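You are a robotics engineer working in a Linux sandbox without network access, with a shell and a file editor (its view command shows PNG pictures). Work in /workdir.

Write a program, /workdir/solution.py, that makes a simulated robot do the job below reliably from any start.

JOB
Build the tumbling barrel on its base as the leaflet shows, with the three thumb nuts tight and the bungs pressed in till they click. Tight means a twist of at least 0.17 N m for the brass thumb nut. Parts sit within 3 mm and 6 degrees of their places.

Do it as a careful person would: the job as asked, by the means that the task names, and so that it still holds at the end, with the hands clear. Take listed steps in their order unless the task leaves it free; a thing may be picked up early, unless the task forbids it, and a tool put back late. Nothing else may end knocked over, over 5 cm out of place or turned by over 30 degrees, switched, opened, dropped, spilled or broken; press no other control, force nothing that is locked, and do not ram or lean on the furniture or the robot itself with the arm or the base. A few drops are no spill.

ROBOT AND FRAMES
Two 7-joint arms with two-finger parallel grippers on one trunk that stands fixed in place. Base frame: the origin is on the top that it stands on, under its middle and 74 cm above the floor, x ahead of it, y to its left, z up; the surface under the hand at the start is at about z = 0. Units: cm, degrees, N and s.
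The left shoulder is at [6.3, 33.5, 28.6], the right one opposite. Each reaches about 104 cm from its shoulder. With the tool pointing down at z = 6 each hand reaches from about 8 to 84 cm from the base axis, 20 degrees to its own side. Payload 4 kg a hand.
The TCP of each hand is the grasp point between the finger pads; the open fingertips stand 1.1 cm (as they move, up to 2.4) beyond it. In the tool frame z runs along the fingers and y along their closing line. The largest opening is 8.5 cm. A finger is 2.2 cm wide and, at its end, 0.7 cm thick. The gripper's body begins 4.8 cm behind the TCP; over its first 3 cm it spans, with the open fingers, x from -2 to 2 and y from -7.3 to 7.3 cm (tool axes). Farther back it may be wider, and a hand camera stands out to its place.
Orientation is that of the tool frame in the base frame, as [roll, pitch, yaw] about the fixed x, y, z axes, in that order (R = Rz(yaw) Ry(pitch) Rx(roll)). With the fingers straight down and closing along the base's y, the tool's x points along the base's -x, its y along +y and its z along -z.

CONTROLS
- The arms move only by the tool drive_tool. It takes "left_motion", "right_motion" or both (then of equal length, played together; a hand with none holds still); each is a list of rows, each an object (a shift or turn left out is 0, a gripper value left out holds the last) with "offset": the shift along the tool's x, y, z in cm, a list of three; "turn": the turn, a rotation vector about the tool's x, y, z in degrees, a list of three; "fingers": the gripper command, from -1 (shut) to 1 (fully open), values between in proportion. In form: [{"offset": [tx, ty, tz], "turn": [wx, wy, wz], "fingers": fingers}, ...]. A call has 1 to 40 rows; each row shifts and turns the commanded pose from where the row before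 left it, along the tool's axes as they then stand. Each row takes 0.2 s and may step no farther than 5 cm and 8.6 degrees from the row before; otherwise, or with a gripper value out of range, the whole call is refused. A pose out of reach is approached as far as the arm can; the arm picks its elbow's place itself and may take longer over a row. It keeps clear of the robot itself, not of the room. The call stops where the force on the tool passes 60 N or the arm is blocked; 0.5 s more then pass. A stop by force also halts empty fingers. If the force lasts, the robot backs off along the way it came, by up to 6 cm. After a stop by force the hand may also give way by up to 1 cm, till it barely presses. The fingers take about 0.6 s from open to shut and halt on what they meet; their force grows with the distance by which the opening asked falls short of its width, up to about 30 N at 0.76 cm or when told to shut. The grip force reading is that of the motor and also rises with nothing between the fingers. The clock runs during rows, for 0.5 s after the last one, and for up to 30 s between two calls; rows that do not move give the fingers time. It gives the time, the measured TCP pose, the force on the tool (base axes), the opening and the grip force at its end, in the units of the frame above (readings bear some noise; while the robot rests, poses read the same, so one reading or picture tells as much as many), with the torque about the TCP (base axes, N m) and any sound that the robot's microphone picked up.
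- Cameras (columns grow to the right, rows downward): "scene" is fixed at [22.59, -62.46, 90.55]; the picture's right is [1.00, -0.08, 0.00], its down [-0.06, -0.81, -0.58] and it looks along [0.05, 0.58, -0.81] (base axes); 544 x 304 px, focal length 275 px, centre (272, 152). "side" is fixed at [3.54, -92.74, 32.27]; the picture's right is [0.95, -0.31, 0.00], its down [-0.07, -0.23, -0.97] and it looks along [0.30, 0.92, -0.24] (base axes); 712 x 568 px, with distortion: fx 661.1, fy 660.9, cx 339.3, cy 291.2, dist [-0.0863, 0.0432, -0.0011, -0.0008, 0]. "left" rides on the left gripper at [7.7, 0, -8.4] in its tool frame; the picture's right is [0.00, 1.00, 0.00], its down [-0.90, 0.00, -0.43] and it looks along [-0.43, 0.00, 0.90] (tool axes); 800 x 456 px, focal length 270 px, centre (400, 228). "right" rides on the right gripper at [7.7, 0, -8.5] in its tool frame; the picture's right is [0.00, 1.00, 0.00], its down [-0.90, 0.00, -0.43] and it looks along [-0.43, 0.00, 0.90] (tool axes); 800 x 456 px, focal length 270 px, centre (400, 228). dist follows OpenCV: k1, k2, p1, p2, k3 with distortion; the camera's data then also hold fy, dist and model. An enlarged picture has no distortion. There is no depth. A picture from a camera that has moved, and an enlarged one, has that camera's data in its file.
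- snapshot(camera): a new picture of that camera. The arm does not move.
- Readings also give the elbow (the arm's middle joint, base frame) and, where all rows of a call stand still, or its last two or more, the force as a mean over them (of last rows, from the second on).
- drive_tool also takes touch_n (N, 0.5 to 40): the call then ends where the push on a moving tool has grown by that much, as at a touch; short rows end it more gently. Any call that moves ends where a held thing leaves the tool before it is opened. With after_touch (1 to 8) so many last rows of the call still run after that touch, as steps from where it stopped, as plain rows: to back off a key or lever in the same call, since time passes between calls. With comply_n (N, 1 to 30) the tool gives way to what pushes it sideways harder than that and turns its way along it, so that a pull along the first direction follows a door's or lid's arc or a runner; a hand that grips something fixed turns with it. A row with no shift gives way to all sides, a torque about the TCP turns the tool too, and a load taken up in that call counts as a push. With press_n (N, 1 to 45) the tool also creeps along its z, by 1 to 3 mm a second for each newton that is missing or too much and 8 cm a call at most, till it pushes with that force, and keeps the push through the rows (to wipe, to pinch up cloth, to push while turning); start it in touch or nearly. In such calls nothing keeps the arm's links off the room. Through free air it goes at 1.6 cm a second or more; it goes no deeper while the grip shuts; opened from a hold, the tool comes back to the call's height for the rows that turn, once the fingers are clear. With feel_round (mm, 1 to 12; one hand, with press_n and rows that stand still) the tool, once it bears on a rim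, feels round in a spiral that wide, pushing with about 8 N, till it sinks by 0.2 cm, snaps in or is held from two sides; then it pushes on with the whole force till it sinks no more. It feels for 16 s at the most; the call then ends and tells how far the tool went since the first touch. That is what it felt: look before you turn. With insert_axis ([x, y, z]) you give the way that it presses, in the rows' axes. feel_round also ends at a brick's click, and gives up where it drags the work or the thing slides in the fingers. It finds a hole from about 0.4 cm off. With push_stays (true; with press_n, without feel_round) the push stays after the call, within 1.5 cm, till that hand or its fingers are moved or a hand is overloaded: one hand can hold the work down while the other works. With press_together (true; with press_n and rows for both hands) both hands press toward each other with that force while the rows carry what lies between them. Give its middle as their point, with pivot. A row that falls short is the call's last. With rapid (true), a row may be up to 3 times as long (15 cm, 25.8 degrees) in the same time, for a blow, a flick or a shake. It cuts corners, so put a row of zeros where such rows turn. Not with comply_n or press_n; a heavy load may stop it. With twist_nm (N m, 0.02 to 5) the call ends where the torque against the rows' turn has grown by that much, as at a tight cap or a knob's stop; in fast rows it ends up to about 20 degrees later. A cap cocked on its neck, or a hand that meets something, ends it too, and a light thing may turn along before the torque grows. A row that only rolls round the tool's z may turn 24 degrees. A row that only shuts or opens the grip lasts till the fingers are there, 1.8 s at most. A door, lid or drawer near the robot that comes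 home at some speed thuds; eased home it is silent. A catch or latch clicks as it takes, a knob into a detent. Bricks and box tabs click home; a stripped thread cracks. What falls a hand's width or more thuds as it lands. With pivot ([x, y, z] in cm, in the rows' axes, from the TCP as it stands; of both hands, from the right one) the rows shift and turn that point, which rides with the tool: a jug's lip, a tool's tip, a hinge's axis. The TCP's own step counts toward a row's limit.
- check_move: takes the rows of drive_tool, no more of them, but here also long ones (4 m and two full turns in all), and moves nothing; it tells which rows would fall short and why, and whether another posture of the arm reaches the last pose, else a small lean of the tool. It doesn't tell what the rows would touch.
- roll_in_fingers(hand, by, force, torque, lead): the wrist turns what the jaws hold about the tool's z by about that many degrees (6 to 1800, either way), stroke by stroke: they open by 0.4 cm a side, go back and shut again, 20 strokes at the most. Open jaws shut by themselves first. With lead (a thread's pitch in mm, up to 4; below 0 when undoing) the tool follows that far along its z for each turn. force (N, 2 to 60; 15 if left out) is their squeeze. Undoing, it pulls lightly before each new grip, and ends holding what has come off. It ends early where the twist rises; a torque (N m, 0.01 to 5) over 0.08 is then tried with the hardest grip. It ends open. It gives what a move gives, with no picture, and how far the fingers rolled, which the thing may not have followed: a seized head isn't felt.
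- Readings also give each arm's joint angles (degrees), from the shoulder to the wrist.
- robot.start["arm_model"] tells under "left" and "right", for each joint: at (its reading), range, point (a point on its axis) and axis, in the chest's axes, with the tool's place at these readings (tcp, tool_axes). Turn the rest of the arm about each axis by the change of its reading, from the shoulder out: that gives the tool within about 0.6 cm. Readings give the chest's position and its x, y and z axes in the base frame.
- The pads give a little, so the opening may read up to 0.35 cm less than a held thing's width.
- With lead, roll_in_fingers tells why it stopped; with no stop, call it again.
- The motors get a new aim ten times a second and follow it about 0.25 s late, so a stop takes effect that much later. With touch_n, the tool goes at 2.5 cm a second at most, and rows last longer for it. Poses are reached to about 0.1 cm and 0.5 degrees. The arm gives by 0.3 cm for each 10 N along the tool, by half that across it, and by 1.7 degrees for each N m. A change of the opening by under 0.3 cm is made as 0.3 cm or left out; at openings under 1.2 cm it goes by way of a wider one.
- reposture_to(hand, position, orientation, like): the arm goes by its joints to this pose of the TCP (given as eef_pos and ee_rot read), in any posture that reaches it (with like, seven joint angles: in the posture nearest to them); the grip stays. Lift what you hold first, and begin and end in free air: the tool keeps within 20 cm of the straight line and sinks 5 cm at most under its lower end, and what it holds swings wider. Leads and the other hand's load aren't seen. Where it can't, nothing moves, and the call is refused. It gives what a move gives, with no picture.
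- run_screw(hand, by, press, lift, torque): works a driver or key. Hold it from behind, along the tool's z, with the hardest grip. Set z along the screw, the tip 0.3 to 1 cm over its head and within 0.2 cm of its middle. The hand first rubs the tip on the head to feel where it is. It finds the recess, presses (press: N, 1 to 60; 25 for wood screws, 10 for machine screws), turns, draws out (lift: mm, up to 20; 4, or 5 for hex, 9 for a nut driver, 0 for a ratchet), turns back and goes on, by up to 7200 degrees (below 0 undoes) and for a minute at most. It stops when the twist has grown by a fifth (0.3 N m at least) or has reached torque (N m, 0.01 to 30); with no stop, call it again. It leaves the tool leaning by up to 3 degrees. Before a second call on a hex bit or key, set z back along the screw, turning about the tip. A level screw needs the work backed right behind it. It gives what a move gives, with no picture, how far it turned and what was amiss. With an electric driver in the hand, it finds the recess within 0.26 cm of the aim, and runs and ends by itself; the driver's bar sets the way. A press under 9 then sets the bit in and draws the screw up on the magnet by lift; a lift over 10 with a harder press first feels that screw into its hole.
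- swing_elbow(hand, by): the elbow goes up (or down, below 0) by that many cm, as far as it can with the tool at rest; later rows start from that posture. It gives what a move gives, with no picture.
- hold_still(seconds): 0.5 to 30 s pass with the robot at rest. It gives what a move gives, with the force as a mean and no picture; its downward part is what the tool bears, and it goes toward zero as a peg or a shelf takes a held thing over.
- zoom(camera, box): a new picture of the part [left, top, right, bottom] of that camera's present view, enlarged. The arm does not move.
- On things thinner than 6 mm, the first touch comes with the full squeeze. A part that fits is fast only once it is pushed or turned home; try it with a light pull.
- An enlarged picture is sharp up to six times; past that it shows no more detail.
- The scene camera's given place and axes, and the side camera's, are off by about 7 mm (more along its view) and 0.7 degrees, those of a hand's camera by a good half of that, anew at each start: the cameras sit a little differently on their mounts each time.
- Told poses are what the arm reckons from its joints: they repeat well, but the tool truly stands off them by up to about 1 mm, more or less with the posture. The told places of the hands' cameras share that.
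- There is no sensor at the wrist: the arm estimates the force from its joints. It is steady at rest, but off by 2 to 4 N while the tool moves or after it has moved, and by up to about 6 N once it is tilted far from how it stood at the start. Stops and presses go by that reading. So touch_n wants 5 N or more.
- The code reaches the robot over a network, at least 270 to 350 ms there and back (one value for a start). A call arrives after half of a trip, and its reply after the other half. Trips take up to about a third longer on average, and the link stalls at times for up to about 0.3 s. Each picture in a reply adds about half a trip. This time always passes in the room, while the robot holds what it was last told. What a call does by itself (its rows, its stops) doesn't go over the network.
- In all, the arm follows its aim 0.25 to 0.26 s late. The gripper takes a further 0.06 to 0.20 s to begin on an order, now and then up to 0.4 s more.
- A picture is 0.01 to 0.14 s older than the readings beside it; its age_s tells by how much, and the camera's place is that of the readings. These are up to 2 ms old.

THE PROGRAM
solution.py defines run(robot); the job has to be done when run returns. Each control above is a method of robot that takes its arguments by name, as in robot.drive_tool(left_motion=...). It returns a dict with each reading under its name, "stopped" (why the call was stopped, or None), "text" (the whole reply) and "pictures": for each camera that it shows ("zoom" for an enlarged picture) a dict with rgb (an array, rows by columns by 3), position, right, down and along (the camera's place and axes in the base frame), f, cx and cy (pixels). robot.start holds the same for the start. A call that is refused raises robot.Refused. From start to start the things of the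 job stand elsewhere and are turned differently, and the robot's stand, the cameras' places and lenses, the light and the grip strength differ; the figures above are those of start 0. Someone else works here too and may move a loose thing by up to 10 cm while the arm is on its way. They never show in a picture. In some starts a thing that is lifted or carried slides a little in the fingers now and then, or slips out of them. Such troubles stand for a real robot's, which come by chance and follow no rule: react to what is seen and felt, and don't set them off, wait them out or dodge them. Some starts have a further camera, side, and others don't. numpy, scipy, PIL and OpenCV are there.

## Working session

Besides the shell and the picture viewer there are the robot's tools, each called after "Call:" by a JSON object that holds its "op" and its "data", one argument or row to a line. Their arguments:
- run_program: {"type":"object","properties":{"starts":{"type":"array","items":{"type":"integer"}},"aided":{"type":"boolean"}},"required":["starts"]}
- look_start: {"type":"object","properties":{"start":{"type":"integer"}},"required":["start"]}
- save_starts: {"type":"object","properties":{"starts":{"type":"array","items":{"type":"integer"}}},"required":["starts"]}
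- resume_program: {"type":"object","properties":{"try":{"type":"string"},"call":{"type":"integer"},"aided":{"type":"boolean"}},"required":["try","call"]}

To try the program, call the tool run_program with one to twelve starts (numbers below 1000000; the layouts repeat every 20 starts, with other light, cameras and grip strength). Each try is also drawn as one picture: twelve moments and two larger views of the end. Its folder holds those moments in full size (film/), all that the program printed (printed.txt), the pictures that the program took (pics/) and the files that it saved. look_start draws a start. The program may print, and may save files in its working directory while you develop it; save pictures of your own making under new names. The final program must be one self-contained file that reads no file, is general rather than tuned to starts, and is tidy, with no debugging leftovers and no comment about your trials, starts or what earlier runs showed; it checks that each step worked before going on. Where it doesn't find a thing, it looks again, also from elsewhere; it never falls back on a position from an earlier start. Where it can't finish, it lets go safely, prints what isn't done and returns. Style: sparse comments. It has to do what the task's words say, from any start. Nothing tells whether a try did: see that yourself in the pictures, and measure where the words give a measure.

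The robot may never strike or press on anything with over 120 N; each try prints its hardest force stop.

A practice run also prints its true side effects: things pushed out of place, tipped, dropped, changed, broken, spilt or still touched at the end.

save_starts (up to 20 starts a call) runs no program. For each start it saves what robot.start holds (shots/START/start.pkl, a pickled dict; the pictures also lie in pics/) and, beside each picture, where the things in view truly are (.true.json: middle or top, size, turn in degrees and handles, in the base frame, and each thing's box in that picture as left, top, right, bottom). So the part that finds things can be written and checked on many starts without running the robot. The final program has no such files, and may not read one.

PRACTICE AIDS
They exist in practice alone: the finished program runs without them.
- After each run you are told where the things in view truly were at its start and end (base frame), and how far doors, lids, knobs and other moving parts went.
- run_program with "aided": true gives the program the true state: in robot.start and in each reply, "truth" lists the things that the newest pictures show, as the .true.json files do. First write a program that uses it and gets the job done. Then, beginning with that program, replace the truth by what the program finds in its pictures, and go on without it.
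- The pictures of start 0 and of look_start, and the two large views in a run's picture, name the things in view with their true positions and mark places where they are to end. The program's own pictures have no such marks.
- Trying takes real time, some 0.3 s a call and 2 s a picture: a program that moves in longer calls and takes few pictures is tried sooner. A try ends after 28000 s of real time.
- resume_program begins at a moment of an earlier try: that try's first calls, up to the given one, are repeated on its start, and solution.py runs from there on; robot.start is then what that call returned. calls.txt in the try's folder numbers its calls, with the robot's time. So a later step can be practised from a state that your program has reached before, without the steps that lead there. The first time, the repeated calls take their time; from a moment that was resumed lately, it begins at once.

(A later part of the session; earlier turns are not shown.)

```bash
cd /workdir; wc -l dev/src/*.py; cat dev/src/e_job.py | sed -n 1,420p
```

```text
  108 dev/src/a_math.py
  188 dev/src/b_arm.py
  280 dev/src/c_shapes.py
  364 dev/src/d_view.py
  790 dev/src/e_job.py
 1730 total


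# ---------------------------------------------------------------- the job

CARRY = 17.8
PITCHES = (0, 10, -10, 15, -15, 20, -20, 25, -25, 30, -30)
STILL = (0.35, 0.35, 0.03, 0.3, 0.3, 1.5)
SNUG = (0.5, 0.5, 0.4, 3, 3, 6)
NUDGES = [(0, 0), (0, 0), (0.12, 0), (-0.12, 0), (0, 0.12), (0, -0.12), (0.25, 0), (-0.25, 0)]


# The way of a fingertip that tips a stave up against a stop at x = 0.
TIPPING = [(-12.2, 0, 0.15), (-9, 0, 0.15)] + [apply(shift(-0.4 * unit(a)[1]) @ ry(a), [-9.75, 0, 0]) + [0, 0, 0.15 * unit(a)[0]] for a in range(0, 91, 5)]


def behind(point, way, yaw, pitch):
    """The pose at which the shut fingers' tip, about to push along way, is at a point."""
    T = down(heading(way) + yaw, pitch)
    points = apply(T, hand_points(0.0))
    tips = points[points[:, 2] < points[:, 2].min() + 0.5]
    front = tips.mean(0) + way * ((tips - tips.mean(0)) @ way).max()
    return shift(*(point - front)[:2], max(point[2], 0.12) - tips[:, 2].min()) @ T


def circle(point, radius):
    return np.array([point + radius * unit(angle) for angle in range(0, 360, 30)])


class Job:
    def __init__(self, robot):
        self.arms = [Arm(robot, 'right'), Arm(robot, 'left')]
        self.arm, self.able = self.arms[0], []
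        self.fixed = [Thing(COLUMN, raised(shift(*point), 0)) for point in (UP, *(arm.shoulder for arm in self.arms))]
        self.built, self.loose, self.failed, self.offset = [], [], [], np.zeros(2)

    @property
    def things(self):
        return self.fixed + self.built + self.loose

    def missing(self, kind):
        return sum(len(places) for other, places in STEPS if other is kind) - sum(thing.kind is kind for thing in self.things)

    def filled(self, kind, place):
        return any(part.kind is kind and apart(part.T, self.base.T @ place) < 1 for part in self.built)

    # ------------------------------------------------------------ moving

    def clearance(self, points, skip=None):
        return min(thing.distance(points) for thing in self.things if thing is not skip)

    def cost(self, arm, T, opening, part=None, lift=0.0, least=0.05, limit=np.inf):
        """How awkward and how tight it is to bring the hand down to T from lift above it; infinite over the limit."""
        points = apply(T, hand_points(opening))
        if points[:, 2].min() < 0.03:
            return np.inf
        strain = max(arm.strain(T), arm.strain(shift(z=lift) @ T))
        if strain >= limit or part and part.distance(points) < 0.03:
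            return np.inf
        clear = self.clearance(points, part)
        tried = sum(np.linalg.norm((T - other) * [3, 3, 3, 1]) < 1 for other in self.failed)
        return strain + 2 * max(0, 1.2 - clear) + 3 * tried if clear > least else np.inf

    def route(self, T, opening=0.0):
        """The lowest of the roomiest ways to above T, or None."""
        arm = self.arm
        points, cramped = hand_points(max(arm.opening, opening)), arm.strain(arm.aim) == np.inf
        load = apply(arm.load.T, arm.load.kind.edges[::3, :3]) if arm.load else points[:0]
        spare = {thing: thing.distance(apply(raised(arm.aim, 30), np.r_[points, load])) - 0.1 for thing in self.things}
        least, best = 0.1, None
        for height, bulge in product(np.arange(min(arm.aim[2, 3], T[2, 3], 46), 48, 2), (0, -7, 7, -14, -24)):
            way = arm.way(T, height, bulge)
            easy = [arm.strain(P) < np.inf for P in way[1:]]
            if all(easy) or cramped and easy[-1] and easy == sorted(easy):
                path = np.array([np.r_[apply(P, points), apply(P, load) - 1.2 * UP] for P in way])
                path = np.linspace(path[:-1], path[1:], 3).reshape(-1, 3)
                room = path[:, 2].min()
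                for thing in self.things:
                    if room > least and (distance := thing.distance(path)) <= spare[thing]:
                        room = min(room, distance)
                if room > 1.8:
                    return way
                if room > least:
                    least, best = 0.7 if room < 0.7 else 1.8, way
        return best

    def move(self, T, opening=None):
        """Takes the hand to T; with a load, it stays above T at the height of the way."""
        way = self.route(T, opening or 0.0)
        if not way:
            raise Setback('there is no clear way')
        self.arm.go(*way, way[-1] if self.arm.load else T, opening=opening)

    def rise(self):
        """Straight up and out of the work; there the arm may untwist."""
        arm = self.arm
        if arm.aim[2, 3] < 20:
            arm.drive([shift(z=2) @ arm.aim], step=1)
            arm.drive([raised(arm.aim, 22)])
        if arm.twisted() and not arm.load:
            arm.drive([raised(arm.aim, max(arm.aim[2, 3], 27))])
            arm.reposture()

    def park(self):
        self.move(self.arm.home)
        if self.arm.twisted():
            self.arm.reposture()

    def use(self, arm):
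        if arm is not self.arm:
            self.park()
            self.arm = arm

    # ------------------------------------------------------------ finding things

    def survey(self, reach):
        for self.arm in self.arms:
            self.arm.go(raised(self.arm.aim, max(self.arm.aim[2, 3], 32)))
        self.park()
        views = []
        for arm in self.arms:
            self.use(arm)
            for azimuth in np.array([-35, 0, 40]) * np.sign(arm.shoulder[1]):
                self.move(shift(*(arm.shoulder + reach * unit(azimuth) + 13 * UP)) @ down(azimuth / 2, 8), 0.0)
                self.rise()
                views.append(arm.picture())
            met, base = next(sweep(BASE_TOPS, views, range(0, 120, 4)))
            also, rack = next(sweep(RACK_TOPS, views, range(0, 360, 3)))
            if met > 0.4 and also > 0.2:
                break
        else:
            raise Setback('the base and the rack are not to be seen')
        self.base = Thing(BASE, max((base @ rz(angle) for angle in BASE.turns), key=lambda T: T[:, 1] @ rack[:, 1]))
        self.built = [self.base]
        self.furnish(rack)
        self.able = [arm for arm in self.arms if apart(self.base.T, shift(*arm.shoulder)) < 74 and self.calibrate(arm)]
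        self.furnish(self.measure_rack())
        guesses = [(shift(y=y) @ self.leaflet.T, (2, 3, 0.05, 0.2, 0.5, 5), 0) for y in (-4, 0, 4)]
        self.leaflet.T, _ = best_fit(LEAFLET, guesses, views, [], placed(self.leaflet.T[:3, 3], self.station))
        for view in views:
            if view.arm in self.able:
                self.notice(view)

    def furnish(self, rack):
        self.rack, self.station = Thing(RACK, rack), rack @ shift(y=-18)
        self.leaflet = Thing(LEAFLET, self.station @ shift(15.5, 1) @ rx(90))
        self.fixed[3:] = [self.rack, self.leaflet, Thing(STRIP, self.station), Thing(WALL, self.station),
                          *(Thing(NEXT_BENCH, self.station @ shift(y=y)) for y in (80, -100))]
        self.loose = [Thing(kind, rack @ T) for kind, T in STOCK]

    def calibrate(self, arm):
        self.use(arm)
        radial, views = self.base.T[:3, 3] - arm.shoulder, []
        azimuth, radius = heading(radial), norm(radial[:2])
        above = shift(*(self.base.T[:3, 3] + 22 * UP + (np.clip(radius, 33, 60) - radius) * unit(azimuth)))
        rim = np.r_[circle(self.base.at(0), 10.5), circle(self.base.at(0), 12)]
        for wrist, aside in ((90, 6), (0, -9), (0, 9), (-90, -6), (-45, 0), (45, 0)):
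            with suppress(Setback):
                self.move(above @ down(azimuth + wrist) @ shift(y=aside), WIDE)
                views.append(arm.picture(rim))
            if len(views) >= 4 and calibrate(arm, views, self.base, self.fixed + self.loose):
                arm.wood = np.median(np.concatenate([view.hues_at(rim[view.shows(rim, self.things)]) for view in views]), 0)
                return True
        return False

    def measure_rack(self):
        views, stocked = [], Thing(STOCKED, self.rack.T)
        for view in islice(self.look_round(apply(self.rack.T, [0, 7, 11]), stocked.corners(), 14), 5):
            views.append(view)
            if len(views) > 1:
                T, share = fit(stocked, views, (2, 2, 0.05, 0.1, 0.1, 4), pivot=stocked.T @ shift(y=7))
                if share > 0.45:
                    return T
        raise Setback('the rack is not to be made out')

    def look_round(self, point, frame, distance):
        """Views of a point from ever new sides, the easiest first; frame is what they are to show."""
        stands, sides = [], []
        for arm, yaw, pitch, more in product(self.able, range(0, 360, 30), (0, -20, 20, -40, 40), (0, 7, 14)):
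            T = shift(*point) @ down(yaw, pitch) @ shift(z=-distance - more)
            stands.append((arm.strain(T) + abs(pitch) / 12 + more / 4 + 5 * (arm is not self.arm), arm, T))
        for cost, arm, T in sorted(stands, key=lambda stand: stand[0]):
            eye = (T @ MOUNT)[:3, 3]
            side = (eye - point) / norm(eye - point)
            if (cost < np.inf and all(side @ other < 0.9 for other in sides) and self.cost(arm, T, WIDE, least=2) < np.inf
                    and not any(thing.hides(eye, np.array([point]))[0] for thing in self.things if thing.distance([point]) > 0)):
                with suppress(Setback):
                    self.use(arm)
                    self.move(T, WIDE)
                    sides.append(side)
                    yield arm.picture(frame)

    def sightings(self, kind, view):
        """Where patches of a kind's colour and size lie on the bench or on the barrel."""
        others, points = [thing for thing in self.things if thing in self.built or thing.kind not in (PLATE, NUT, BUNG)], []
        for pixel, area in view.patches(kind):
            point = view.cast(pixel, 11.8 + kind.height / 2)
            if len(self.built) < 14 or norm((point - self.base.at())[:2]) > 9.7:
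                point = view.cast(pixel, 0.2 + kind.height / 2)
            seen, on_bench = apply(inverse(view.camera), point), apply(inverse(self.station), point)[:2]
            area *= seen[2] ** 3 / norm(seen) / view.f ** 2 / (np.pi * kind.radius ** 2)
            if (0.3 < area < 1.8 and np.all((on_bench > BENCH[0]) & (on_bench < BENCH[1]))
                    and view.shows(point[None], [thing for thing in others if thing.kind not in (RACK, BASE)])[0]):
                points.append(point)
        return points

    def notice(self, view, known=None):
        """Brings the list of the coloured parts up to date."""
        for kind in (PLATE, NUT, BUNG):
            points = self.sightings(kind, view)
            for part in [part for part in self.loose if part.kind is kind and part is not known]:
                others = [thing for thing in self.things if thing.kind is not kind]
                if all(norm(point - part.at()) > kind.radius for point in points) and view.shows(part.corners()[::9], others).all():
                    self.loose.remove(part)
            for point in points:
                if all(norm(part.at() - point) > 1.6 * kind.radius for part in self.things if part.kind is kind):
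                    self.loose.append(Thing(kind, shift(*(point - (0.2 + kind.height / 2) * UP))))

    def plausible(self, part, views):
        """Whether a part at this pose is clear of the bench and the known things, and shows its colour."""
        middle = part.kind.height / 2 * UP
        core = apply(part.T, np.concatenate([middle + (part.kind.corners - middle) * [0.9, 0.9, z] for z in (0.15, 0.5)]))
        # The flanks of upright metal mirror the bench.
        face = apply(part.T, part.kind.corners * [0.9, 0.9, 0] + 2 * middle) if part.kind.hues is GREY and lean(part.T) < 30 else core
        tinted = np.concatenate([view.tinted(part.kind, face[view.shows(face, self.things)]) for view in views])
        return (tinted.sum() > (0.15 if part.kind is NUT else 0.4) * len(tinted) + 3 and part.corners()[:, 2].min() > -0.5
                and not any(thing.holds(core).mean() > 0.2 for thing in self.things))

    def likeliest(self, kind, found, views):
        """The best poses that a search finds in the views."""
        for view in views:
            view.sound(self.things)
        poses = (T for _, T in sorted(found, key=lambda find: -find[0]))
        return list(islice((T for T in poses if self.plausible(Thing(kind, T), views)), 6))

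    def suspects(self, kind, views, near):
        """Long parts that the views seem to show, the likeliest first: lying, standing, or slid into a holder or a seat."""
        upright = [self.rack.T @ T for other, T in STOCK if other is kind]
        upright += [self.base.T @ T for other, places in STEPS if other is kind for T in places]
        upright += standing(kind, views, near) if kind.hues is GREY else []
        guesses = [(T, SNUG, 0) for T in self.likeliest(kind, pick_out(kind, views, near, self.things), views)]
        guesses += [(T, STILL, 0) for T in upright if self.plausible(Thing(kind, T), views)]
        found = []
        for T, share in ranked_fits(kind, guesses, views, self.things):
            if share > 0.4 and self.missing(kind) > 0 and all(norm(Thing(kind, T).at() - part.at()) > 2 for part in found):
                found.append(Thing(kind, T))
                self.loose.append(found[-1])
                yield found[-1]

    def search(self, kind, point):
        """Looks round a point for parts that aren't accounted for, and gives those it finds."""
        known, views = list(self.loose), []
        for view in islice(self.look_round(point, np.r_[circle(point * [1, 1, 0], 17), [point]], 20), 4):
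            views.append(view)
            self.notice(view)
            if not kind.long and any(part.kind is kind and part not in known for part in self.loose):
                break
        new = [part for part in self.loose if part.kind is kind and part not in known]
        for part in islice(self.suspects(kind, views, point), 2) if kind.long and len(views) > 1 else new:
            if part in self.loose and self.examine(part):
                yield part

    def comb(self, kind, point):
        """Searches ever farther from a point while parts of a kind are missing."""
        cells = [apply(self.station, [x, y, 4]) for x, y in product((-24, 0, 24), (-48, -24, 0, 22, 40))]
        for cell in [point, *sorted(cells, key=lambda cell: norm(cell - point))]:
            if self.missing(kind) > 0:
                yield from self.search(kind, cell)

    def examine(self, part):
        """Finds how a loose part lies from close views; False if it isn't there."""
        kind, views = part.kind, []
        self.loose.remove(part)
        around = np.r_[part.corners(), circle(part.at(), kind.radius + 2)]
        top = np.r_[part.at()[:2], around[:, 2].max() - 1]
        for view in islice(self.look_round(top, around, 8 + max(kind.radius, kind.height / 2)), 4):
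            views.append(view)
            for guesses in self.guesses(part, views) if len(views) > 1 else ():
                T, share = best_fit(kind, guesses, views, self.things)
                if share > 0.6 - 0.03 * len(views) and self.plausible(Thing(kind, T), views):
                    part.T, part.doubted = T, False
                    part.square_up()
                    self.loose.append(part)
                    self.notice(self.arm.picture(), part)
                    return True
        return False

    def guesses(self, part, views):
        """Lists of poses that a part may have, the likelier list first."""
        kind, half, same = part.kind, shift(z=-part.kind.height / 2), [(part.T, SNUG, 0.02)]
        if kind.long:
            yield same + [(T @ rz(yaw), (1.2, 1.2, 0.5, 6, 6, 15), 0.05)
                          for T, yaw in product((part.T, shift(z=-part.corners()[:, 2].min()) @ part.T), kind.yaws)]
            return
        point = crossing(kind, views, part.at())
        if point is None:
            return
        if kind is PLATE:
            yield same + [(shift(*point[:2]) @ rz(yaw), (1.5, 1.5, 0.05, 0.3, 0.3, 12), 0) for yaw in range(0, 120, 20)]
            poses = self.likeliest(kind, scatter(kind, [point], views), views)
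            yield [(T @ rz(yaw), (0.7, 0.7, 0.7, 5, 5, 22), 0) for T, yaw in product(poses, (0, 40, 80))]
            return
        yield same + [(shift(*point) @ rx(flip) @ half, (0.45, 0.45, 0.5, tilt, tilt, 0.1), tilt / 400)
                      for flip, tilt in product((0, 180), (0.2, 22))]
        yield [(shift(*point) @ turn(tilt * unit(side)) @ half, (0.35, 0.35, 0.35, 14, 14, 0.1), 0)
               for tilt, side in product((20, 40, 62, 90, 112, 158), range(0, 360, 30))]

    def parts(self, kind, goal):
        """Loose parts of a kind, each known to be there: one that fell, then the listed ones, then any on the bench."""
        dropped, self.arm.dropped = self.arm.dropped, None
        if dropped:
            yield from (part for part in self.comb(dropped.kind, np.r_[dropped.at()[:2], 4]) if part.kind is kind)

        def urgency(part):
            plan = self.plan(part, goal)
            return not part.doubted, not plan, plan and round(lean(plan[1]))

        for part in sorted((part for part in self.loose if part.kind is kind), key=urgency):
            if part in self.loose:
                if kind.long and not part.doubted or self.examine(part):
                    yield part
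                else:
                    yield from self.comb(kind, part.at())
        yield from self.comb(kind, self.base.at())

    # ------------------------------------------------------------ taking parts

    def easiest_turn(self, arm, kind, G, goal, part=None):
        """The cost and the angle of the turn about the goal that best suits a hand at the pose G on the part."""
        best, seat = (np.inf, 0), apply(goal, [1.4 * UP])
        for angle in kind.turns:
            T = goal @ rz(angle) @ G
            extra = (kind is NUT) * abs(arm.polar(T)[3] - 80) / 20
            extra += 1.5 * any(other.hides((T @ MOUNT)[:3, 3], seat)[0] for other in self.built[1:] if kind is not PLATE)
            best = min(best, (extra + self.cost(arm, T, kind.width + 0.6, part, CARRY - goal[2, 3], limit=best[0] - extra), angle))
        return best

    def plan(self, part, goal):
        """The easiest way to take an upright part to the goal: arm, its pose on the part, width and opening, or None."""
        kind, best, plan = part.kind, np.inf if lean(part.T) < 8 else 0, None
        for pitch, arm, yaw in product((0,) if kind in (NUT, BUNG) else PITCHES, self.able, kind.yaws):
            cost, G = abs(pitch) / 5 + 3.5 * (arm is not self.arm), kind.grasp(yaw, pitch)
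            if cost < best:
                pick, angle = min((self.cost(arm, part.T @ rz(a) @ G, kind.width + 1.5, part, CARRY), a) for a in kind.turns)
                if cost + pick < best and (total := cost + pick + self.easiest_turn(arm, kind, G, goal, part)[0]) < best:
                    best, plan = total, (arm, rz(angle) @ G, kind.width, kind.width + 1.5)
        return plan

    def take(self, part, arm, G, width, opening, lift=2.5):
        """Grips a part with the hand at the pose G on it, and lifts it a little."""
        self.use(arm)
        self.failed.append(part.T @ G)
        part.doubted, tips = True, (part.T @ G @ shift(z=TIP))[2, 3]
        self.move(shift(z=part.corners()[:, 2].max() + 2.5 - tips) @ part.T @ G, opening)
        free = True
        for left in range(3, -1, -1):
            view = arm.picture(part.corners())
            guesses = [(part.T, STILL, 0), (part.T, (0.3, 0.3, 0.03, 5, 5, 1.5), 0.2)]
            T, share = best_fit(part.kind, guesses, [view], [thing for thing in self.things if thing is not part], shift(*part.T[:3, 3]))
            if share < 0.33:
                raise Setback('it has moved')
            part.T = T
            miss = inverse(view.tool) @ T @ G
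            if norm(miss[:3, 3]) < (0.12 if free and left else 0.3):
                break
            if not (free and left):
                raise Setback('the fingers met something')
            free = arm.step(T @ G, view, touch_n=10)
        arm.grip(0.0)
        if not (BUNG.width if part.kind is BUNG else width) - 0.3 < arm.opening < width + 0.3:
            arm.grip(opening)
            raise Setback('the grip failed')
        self.loose.remove(part)
        arm.holds = [shift(x=miss[0, 3], z=miss[2, 3]) @ inverse(part.kind.righted(G, width))]
        arm.load, start = Thing(part.kind, arm.holds[0]), arm.aim
        if lift and not arm.drive([shift(z=lift) @ start], step=0.5, touch_n=12 + np.clip(arm.force[2], 0, 20)):
            arm.drive([start], step=0.5, touch_n=20)
            self.loose.append(self.let_go())
            raise Setback('it is stuck')
        self.failed.pop()

    def fetch(self, kind, place):
        """Takes a part so that it can go to its place, or brings one a step nearer to that."""
        goal, stuck = self.base.T @ place, None
        for part in self.parts(kind, goal):
            if part.is_at(goal) and kind not in (NUT, BUNG):
                self.loose.remove(part)
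                return self.built.append(part)
            if plan := self.plan(part, goal):
                if kind in (NUT, BUNG) and apart(part.T, goal) < 0.7:
                    self.take(part, *plan, lift=0)
                    return self.fasten(place) and self.check(kind, place)
                return self.take(part, *plan)
            if self.restage(part, goal) or part.is_prone() and self.tip_up(part):
                return None
            stuck = stuck or part
            if norm((part.at() - self.base.at())[:2]) < 13:
                break
        if not stuck:
            raise Trouble(f'no {kind.name} is to be found')
        near = sorted((part for part in self.loose if part is not stuck), key=lambda part: norm(part.at(0.2) - stuck.at()) - part.kind.radius)
        if not (any(self.restage(part) for part in self.blockers(stuck, goal, near)) or self.shove(stuck)
                or any(self.restage(part) for part in near[:2] if stuck.distance(part.corners()) < 3)):
            raise Trouble(f'no {kind.name} is within reach')

    def blockers(self, stuck, goal, near):
        """The fewest of its loose neighbours that have to go before a part can be pinched."""
        loose, spots = self.loose, self.spots(stuck, goal)
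        for count in (1, 2, 3, 5):
            self.loose = near[count:] + [stuck]
            plan, self.loose = self.regrip(stuck, spots), loose
            if plan:
                points = apply(stuck.T @ plan[1], hand_points(plan[3]))
                return sorted(near[:count], key=lambda part: part.distance(points))
        return []

    def spots(self, part, goal=None):
        """Free places on the bench, the handiest first, from which the part could go to the goal, or else out of the way."""
        kind, found, spots = part.kind, [], []
        for x, y in product(range(-28, 30, 4), range(-50, 40, 4)):
            T = self.station @ shift(x, y)
```

```bash
cd /workdir; sed -n 420,790p dev/src/e_job.py
```

```text
            T = self.station @ shift(x, y)
            area = np.concatenate([circle(T[:3, 3], r) for r in np.linspace(0, kind.radius + 1.5 + kind.height / 5, 4)])
            strain = min(arm.strain(T @ kind.grasp(heading(T[:3, 3] - arm.shoulder), 0)) + 3 * (arm is not self.arm) for arm in self.able)
            if strain < np.inf and T[0, 3] > 14 and self.clearance(area, part) > 2 and (goal is not None or apart(T, part.T) > 18):
                found.append((strain + apart(T, part.T) / 15, T))
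        for _, T in sorted(found, key=lambda spot: spot[0]):
            if len(spots) < 7 and all(apart(T, other) > 7 for other in spots) and (goal is None or self.plan(Thing(kind, T), goal)):
                spots.append(T)
        return spots

    def landings(self, arm, part, G, width, rest, spots, limit=np.inf):
        """The cost and the pose of each way, the easiest first, to put a part down in the attitude rest."""
        goals = [(rank / 5 + arm.strain(spot @ rz(yaw) @ rest @ G), spot @ rz(yaw) @ rest)
                 for (rank, spot), yaw in product(enumerate(spots), range(0, 360, 30))]
        for cost, goal in sorted(goals, key=lambda goal: goal[0]):
            T = shift(z=0.4) @ goal
            if (cost < limit and self.cost(arm, T @ G, min(width + 0.8, WIDE), None if arm.load else Thing(part.kind, T), 10) < cost + 3
                    and self.clearance(apply(goal, part.kind.corners), part) > 1):
                yield cost, goal

    def pinches(self, part):
        """Ways to pinch a part as it lies and to turn it about the fingers' closing line, the plainest first: cost, the
        hand's pose at the part's axis, the width, how far the fingers right the part, its attitude when it is put down."""
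        kind, up, found = part.kind, part.T[2, :3], []
        for (yaw, width), spin, angle in product(kind.holds.items(), kind.turns, range(0, 360, 15)):
            R = rz(spin + yaw) @ ry(angle)
            slant, axis = 90 - np.degrees(np.arccos(np.clip(R[:3, 1] @ up, -1, 1))), np.cross(up, R[:3, 1])
            across = shift(x=(width < 1) * (kind.radius - 0.9) * np.clip(2 * up[0], -1, 1))
            for give in (0, 0.6 * slant, slant) if width < 1 and 12 < abs(slant) < 62 else (0,):
                F = across @ turn(give * axis / max(norm(axis), 1e-9)) @ R
                pitch = 180 - lean(part.T @ F)
                if pitch < 62 and abs(slant - give) < 30:
                    cost = (pitch / 29) ** 2 + abs(slant - give) / 6 + abs(give) / 15 + 1.5 * (width > 3.5)
                    found += [(cost + more, F, width, abs(give), rest) for more, rest in kind.rests(R)]
        return sorted(found, key=lambda pinch: pinch[0])

    def regrip(self, part, spots):
        """The easiest way to take a part to one of the spots: arm, its pose on the part, width and opening, or None."""
        kind, best, plan = part.kind, np.inf, None
        for (cost, F, width, give, rest), arm, station in product(self.pinches(part), self.able, kind.stations):
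            cost += 3 * (arm is not self.arm)
            if cost >= best:
                continue
            F = part.T @ shift(z=station) @ F
            for depth in (1.2, 0.8, 0.55, 0.33, 0.18, 0.0)[:3 if part.is_prone() else 6]:
                T = shift(z=abs(F[2, 2]) + 0.8 * abs(F[2, 0]) - depth) @ F @ shift(z=1 - tip(width))
                opening = min(round(width + 1.1 + max(depth, 0.8) * give / 22, 1), WIDE)
                pick = cost + 1.2 - depth + 6 * (depth < 0.3 and kind not in (VANE, STAVE)) + self.cost(arm, T, opening, part, 12, limit=best - cost)
                if pick < best:
                    G = inverse(part.T) @ T
                    for more, _ in islice(self.landings(arm, part, kind.righted(G, width), width, rest, spots, best - pick), 1):
                        best, plan = pick + more, (arm, G, width, opening)
                    break
        return plan

    def restage(self, part, goal=None):
        """Puts a part where it can be taken anew: upright if that can be done in one go, else on its side."""
        spots = self.spots(part, goal)
        if plan := self.regrip(part, spots):
            self.take(part, *plan)
            self.put_down(spots)
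        return plan

    def put_down(self, spots):
        arm, G = self.arm, inverse(self.arm.holds[0])
        for _, rest in sorted(arm.load.kind.rests(G), key=lambda rest: rest[0]):
            for _, goal in islice(self.landings(arm, arm.load, G, arm.opening, rest, spots), 12):
                if self.route(shift(z=2) @ goal @ G):
                    self.failed.append(shift(z=0.4) @ goal @ G)
                    self.move(shift(z=2) @ goal @ G)
                    self.failed.pop()
                    for height in (0.8, -0.5):
                        view = arm.picture(arm.held().corners())
                        self.fit_load(view, (1.2, 0.06, 1.2, 0.3, 12, 0.3))
                        free = arm.step(shift(z=height) @ goal @ inverse(arm.load.T), view, touch_n=6)
                    if free:
                        arm.drive([shift(z=-3) @ arm.aim], step=0.3, touch_n=6)
                    self.loose.append(self.let_go())
                    return self.rise()
        raise Setback('there is no room to put it down')

    def let_go(self):
        arm = self.arm
        part, arm.load = arm.held(), None
        arm.grip(min(arm.opening + 0.7, WIDE))
        part.doubted = True
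        return part

    # ------------------------------------------------------------ pushing parts

    def slides(self, part, moves):
        """How many of the moves a part can follow on the bench before it runs into something."""
        body = apply(part.T, part.kind.edges[::2, :3]) + 0.2 * UP
        spare = {thing: min(thing.distance(body), 0) - 0.1 for thing in self.things if thing is not part}
        for count, move in enumerate(moves):
            if apply(move, part.at())[0] < min(12, part.at()[0] - 0.5) or any(thing.distance(apply(move, body)) < spare[thing] for thing in spare):
                return count
        return len(moves)

    def easiest_path(self, part, paths, opening):
        """The arm and the path, of those on which the hand would move a part, that are least awkward; or None."""
        loose, self.loose, best, plan = self.loose, [other for other in self.loose if other is not part], np.inf, None
        for (rank, path), arm in product(enumerate(paths), self.able):
            worst, extra = 0, 3 * rank / len(paths) + 3 * (arm is not self.arm)
            for T in path[::-1]:
                if worst + extra < best:
                    worst = max(worst, self.cost(arm, T, opening, limit=best - extra))
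            if worst + extra < best:
                best, plan = worst + extra, (arm, path)
        self.loose = loose
        return plan

    def approach(self, part, arm, path, opening=0.0):
        """Brings the hand down to where a path begins."""
        self.use(arm)
        self.failed.append(path[0])
        self.move(shift(z=part.corners()[:, 2].max() + 2) @ path[0], opening)
        part.doubted = True
        if not arm.drive(path[:1], step=0.5, touch_n=8):
            raise Setback('the fingers met something')
        return arm, path

    def shove(self, part):
        """Pushes a part along one of its axes, as far as it goes and away from the base."""
        kind, shoves = part.kind, []
        for axis in [UP, -UP, *(unit(90 + angle) for angle in {(spin + yaw) % 360 for spin in kind.turns for yaw in kind.holds})]:
            axis = part.T[:3, :3] @ axis
            if abs(axis[2]) < 0.6:
                way, rear = unit(heading(axis)), part.at() + axis * ((part.corners() - part.at()) @ axis).min()
                for run in range(self.slides(part, [shift(*step * way) for step in range(1, 11)]), 1, -2):
                    shoves.append((run + norm((part.at() + run * way - self.base.at())[:2]), run, way, rear))
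        for _, run, way, rear in sorted(shoves, key=lambda shove: -shove[0]):
            starts = (behind(rear - 0.5 * way - depth * UP, way, yaw, pitch)
                      for depth, pitch, yaw in product((0.45, 0.1), (0, 20, -20, 35, -35), range(0, 360, 45)))
            paths = [[shift(*step * way) @ T for step in np.linspace(0, run + 0.5, run + 1)]
                     for T in starts if part.distance(apply(T, hand_points(0.0))) > 0.1]
            if plan := self.easiest_path(part, paths, 0.0):
                arm, path = self.approach(part, *plan)
                arm.drive(path[1:], step=0.5, touch_n=12)
                part.T = shift(*max(0, (arm.T - path[0])[:3, 3] @ way - 0.5) * way) @ part.T
                arm.drive([shift(*-0.4 * way) @ arm.aim])
                self.rise()
                return True
        return False

    def stops(self):
        """Frames along the low edges that a part can be pushed against; x points into the edge."""
        for thing in self.things:
            if thing.kind in (RACK, STRIP, BASE):
                outline = thing.kind.solids[0].outline
                for a, b in zip(outline, np.roll(outline, -1, 0)):
                    for point in np.linspace(a, b, int(norm(b - a) / 2) + 3)[1:-1]:
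                        yield thing.T @ shift(*point) @ rz(heading(b - a) + 90)

    def tip_up(self, part):
        """Tips a prone stave up against a stop with a fingertip, or first drags it end-on to one."""
        middle, length, drags = part.at() * [1, 1, 0], heading(part.T[:, 2]), []
        for stop in self.stops():
            way, swing = apply(stop, [-5.6, 0, 0]) - middle, wrap(2 * (heading(stop[:, 0]) - length)) / 2
            drags.append((norm(way) + abs(swing) / 10, way, swing, stop))
        tips = [behind(0 * UP, unit(0), yaw, pitch) for pitch, yaw in product((0, 15, -15), (0, 180))]
        grips = [raised(shift(*part.at(station)), 0.12 + abs(pitch) / 80) @ down(length + yaw, pitch) @ shift(z=-tip(6.2))
                 for station, pitch, yaw in product((0.5, 0.25, 0.75), (0, 20, -20), (0, 180))]
        for size, way, swing, stop in sorted(drags, key=lambda drag: drag[0]):
            moves = [shift(*(middle + share * way)) @ rz(share * swing) @ shift(*-middle) for share in np.linspace(0, 1, int(size) + 2)]
            arcs = [[stop @ shift(*point) @ T for point in TIPPING] for T in tips]
            if self.slides(part, moves) < len(moves) or not (arc := self.easiest_path(part, arcs, 0.0)):
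                continue
            if size < 1.5:
                arm, path = self.approach(part, *arc)
                arm.drive(path[1:2], step=0.3, touch_n=6)
                bite = shift(*(arm.aim - path[2])[:3, 3] + 0.3 * stop[:3, 0])
                arm.drive([bite @ T for T in path[2:]], step=0.6)
                part.T = stop @ shift(-0.4) @ rz(90)
            elif drag := self.easiest_path(part, [[move @ T for move in moves] for T in grips], 7.8):
                arm, path = self.approach(part, *drag, 7.8)
                arm.grip(6.2)
                arm.drive(path[1:], step=0.5, touch_n=12)
                part.T = arm.aim @ inverse(path[0]) @ part.T
                arm.drive([shift(z=0.5) @ arm.aim], step=0.1)
                arm.grip(7.8)
            else:
                continue
            self.rise()
            return True
        return False

    # ------------------------------------------------------------ mounting parts

    def fit_load(self, view, *spreads):
        """Finds how the part lies in the fingers: as before, or slid down, or swung too."""
        arm, size = self.arm, self.arm.load.kind.height / 10
        pivot = placed(apply(view.tool, UP), rz(heading(view.tool[:3, 1]) - 90))
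        guesses = [(view.tool @ T, (0.1 * size, 0.06, 0.1 * size, 0.3, 0.7, 0.3), 0) for T in arm.holds]
        corners, last = arm.held(view).corners(), view.tool @ arm.holds[-1]
        if not arm.load.kind.long or view.shows(corners[corners[:, 2] < corners[:, 2].min() + 1], self.things).any():
            guesses += [(shift(z=-1.2 * size ** 0.5) @ last, (0.1 * size, 0.06, 1.3 * size ** 0.5, 0.3, 0.7, 0.3), 0.05),
                        (shift(z=-0.4) @ last, (0.25 * size, 0.06, 1.3 * size ** 0.5, 0.3, 6 / size ** 0.5, 0.3), 0.2)]
        T, share = best_fit(arm.load.kind, guesses + [(last, spread, 0.12) for spread in spreads], [view], self.things, pivot)
        if share > 0.4:
            arm.load.T = inverse(view.tool) @ T
            if all(np.linalg.norm((arm.load.T - other) * [5, 5, 5, 1]) > 0.3 for other in arm.holds):
                arm.holds[1:] = [arm.load.T]

    def follow_base(self, view, others=(), reach=0):
        """Keeps track of the base, which stands loose, by itself or by the plate on it."""
        anchor = next((part for part in self.built if part.kind is PLATE), self.base)
        others, self.base.doubted = [*(thing for thing in self.things if thing is not anchor), *others], False
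        if len(view.outline(anchor, others)[0]) < 50:
            return
        guesses = [(anchor.T, (0.25, 0.25, 0.02, 0.05, 0.05, 0.5), 0)]
        guesses += [(shift(x, y) @ anchor.T, (1.5, 1.5, 0.02, 0.05, 0.05, 8 + reach), 0.12)
                    for x, y in product(range(-reach, reach + 1, 3), repeat=2)]
        T, share = best_fit(anchor.kind, guesses, [view], others)
        if share > 0.45:
            change = raised(shift(*T[:3, 3]) @ rz(heading(T[:, 0])), anchor.T[2, 3]) @ inverse(anchor.T)
            for part in self.built:
                part.T = change @ part.T
        self.base.doubted = 0 < share < 0.35

    def watch(self, place):
        """Looks at the held part and its place. Returns the view and the pose that the part is to reach."""
        arm, kind = self.arm, self.arm.load.kind
        view = arm.picture(np.r_[arm.held().corners(), circle((self.base.T @ place)[:3, 3], 5)])
        self.fit_load(view)
        if kind is not PLATE:
            self.follow_base(view, [arm.held(view)])
        goal = self.base.T @ place
        rod, others = Thing(ROD, raised(goal, 0)), [arm.held(view), *self.built[1:]]
        if kind in (TUBE, NUT) and view.shows(circle(rod.at(1), 0.3), others).all():
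            T, share = fit(rod, [view], (0.25, 0.25, 0.01, 0.01, 0.01, 0.1), others)
            if share > 0.5:
                self.offset = T[:2, 3] - rod.T[:2, 3]
        return view, shift(*self.offset) @ goal

    def insert(self, place):
        arm, kind = self.arm, self.arm.load.kind
        cost, angle = self.easiest_turn(arm, kind, inverse(arm.holds[0]), self.base.T @ place)
        if cost == np.inf or abs(arm.opening - kind.width) > 0.3 or kind in (NUT, BUNG) and lean(arm.load.T) < 170:
            return self.put_down(self.spots(arm.held(), self.base.T @ place))
        place = place @ rz(angle)
        goal = self.base.T @ place
        self.failed.append(goal @ inverse(arm.holds[0]))
        aside = shift(*(0.8 * (kind in (VANE, STAVE)) * unit(heading(goal[:3, 3] - self.base.T[:3, 3]))))
        self.move(aside @ shift(z=kind.entry + 3) @ goal @ inverse(arm.load.T))
        view, goal = self.watch(place)
        if self.base.doubted and kind is not PLATE:
            arm.go(raised(arm.aim, max(arm.aim[2, 3], 30)))
            self.follow_base(arm.picture(), [arm.held()], 12)
            raise Setback('the base has moved')
        if arm.held(view).T[2, 3] > goal[2, 3] + kind.entry + 6:
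            arm.step(aside @ shift(z=kind.entry + 3) @ goal @ inverse(arm.load.T), view, touch_n=10)
            view, goal = self.watch(place)
        for nudge in NUDGES:
            for _ in range(3):
                free = arm.step(shift(z=kind.entry + 0.6) @ goal @ inverse(arm.load.T), view, touch_n=10)
                view, goal = self.watch(place)
                if free and abs(arm.held(view).T[2, 3] - goal[2, 3] - kind.entry - 0.6) < 0.4:
                    break
            T = shift(*(arm.T[:3, :2] @ nudge)[:2], -0.6) @ goal @ inverse(arm.load.T)
            if arm.step(T, view, touch_n=6 if kind in (NUT, BUNG) else 10):
                arm.drive([shift(z=-3) @ arm.aim], step=0.3, touch_n=8)
            if self.fasten(place) if kind in (NUT, BUNG) else self.settle(place):
                return self.check(kind, place)
            view, goal = self.watch(place)
        raise Setback('it does not go in')

    def settle(self, place):
        """Lets go of a part that bears on its seat; one that sticks on the way there is worked home first."""
        arm, kind = self.arm, self.arm.load.kind
        for radius in (0.1, 0.2, 0.2, None):
            view, goal = self.watch(place)
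            short = arm.held(view).T[2, 3] - goal[2, 3]
            if short < (0.55 if kind is not PLATE else 0.25 if radius != 0.1 else -1):
                return self.let_go()
            if short > kind.entry - 0.3 or not radius:
                return None
            arm.wiggle(radius)

    def fasten(self, place):
        """Presses in the bung or screws on the nut that bears on its place."""
        arm, goal = self.arm, self.base.T @ place
        if arm.load.kind is BUNG:
            arm.feel_in(25)
            return ('snap' in arm.reply.get('heard', '') or arm.held().T[2, 3] < goal[2, 3] + 0.15) and self.let_go()
        arm.feel_in(8)
        start, arm.load = shift(*arm.held().T[:3, 3]) @ down(heading(arm.aim[:, 0])), None
        self.offset = np.clip(start[:2, 3] - goal[:2, 3], -0.5, 0.5)
        for angle in (300, 900, 900, 900, 900):
            if arm.roll(angle) and arm.roll(60):
                return True
            arm.go(*arm.way(raised(start, min(arm.T[2, 3], goal[2, 3] + NUT.grasp(0, 0)[2, 3] + 0.45)), 0))
        arm.dropped = Thing(NUT, goal)
        raise Setback('it does not get tight')

    def check(self, kind, place):
        """Looks at a part that was let go at its place."""
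        arm, part = self.arm, Thing(kind, self.base.T @ place)
        arm.drive([shift(z=2) @ arm.aim], step=1)
        arm.drive([shift(z=kind.height - kind.level) @ arm.aim], step=3)
        view = arm.picture(np.r_[part.corners(), circle(part.at(0), 5)])
        if kind is not PLATE:
            self.follow_base(view, [part])
        goal = part.T = shift(*self.offset) @ self.base.T @ place
        tilt = kind.height / 8
        part.T, share = fit(part, [view], (0.2, 0.2, 0.05, tilt, tilt, 1), self.things, goal)
        self.rise()
        self.loose.append(part)
        if not (share > 0.5 and part.is_at(goal) or self.examine(part) and part.is_at(goal)):
            self.arm.dropped = None if part in self.loose else part
            raise Setback('it does not sit in its place')
        self.loose.remove(part)
        self.built.append(part)
        if kind is PLATE:
            self.base.T = raised(part.T @ inverse(place), 0)

    def mount(self, kind, place):
        self.failed, tries = [], 0
        for _ in range(24):
            try:
                tries, self.offset = tries + 1 if self.arm.load else 0, np.zeros(2)
                if not self.arm.load:
                    self.fetch(kind, place)
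                elif tries > 3 or self.arm.load.kind is not kind:
                    self.put_down(self.spots(self.arm.held()))
                else:
                    self.insert(place)
            except Setback as setback:
                print(f'{kind.name}: {setback}')
                with suppress(Setback):
                    self.rise()
            if self.filled(kind, place):
                return
        raise Trouble(f'a {kind.name} could not be mounted')

    def build(self):
        for reach in (40, 50, 34):
            try:
                self.survey(reach)
                break
            except Setback as setback:
                print(setback)
                self.built, self.able = [], []
        else:
            raise Trouble('the work is not to be found')
        for kind, places in STEPS:
            for place in places:
                self.mount(kind, place)

    def withdraw(self):
        if self.arm.load:
            with suppress(Setback):
                self.put_down(self.spots(self.arm.held()))
        if self.arm.load:
            with suppress(Setback):
                self.arm.drive([raised(self.arm.aim, 0)], step=0.5, touch_n=6)
                self.let_go()
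        with suppress(Setback):
            self.rise()
            self.park()


def run(robot):
    job = Job(robot)
    try:
        job.build()
    except (Trouble, robot.Refused) as trouble:
        print(f'Stopped: {trouble}.')
    job.withdraw()
    undone = [kind.name for kind, places in STEPS for place in places if not job.filled(kind, place)]
    print(f'Not mounted: {", ".join(undone)}.' if undone else 'The barrel is built.')
```

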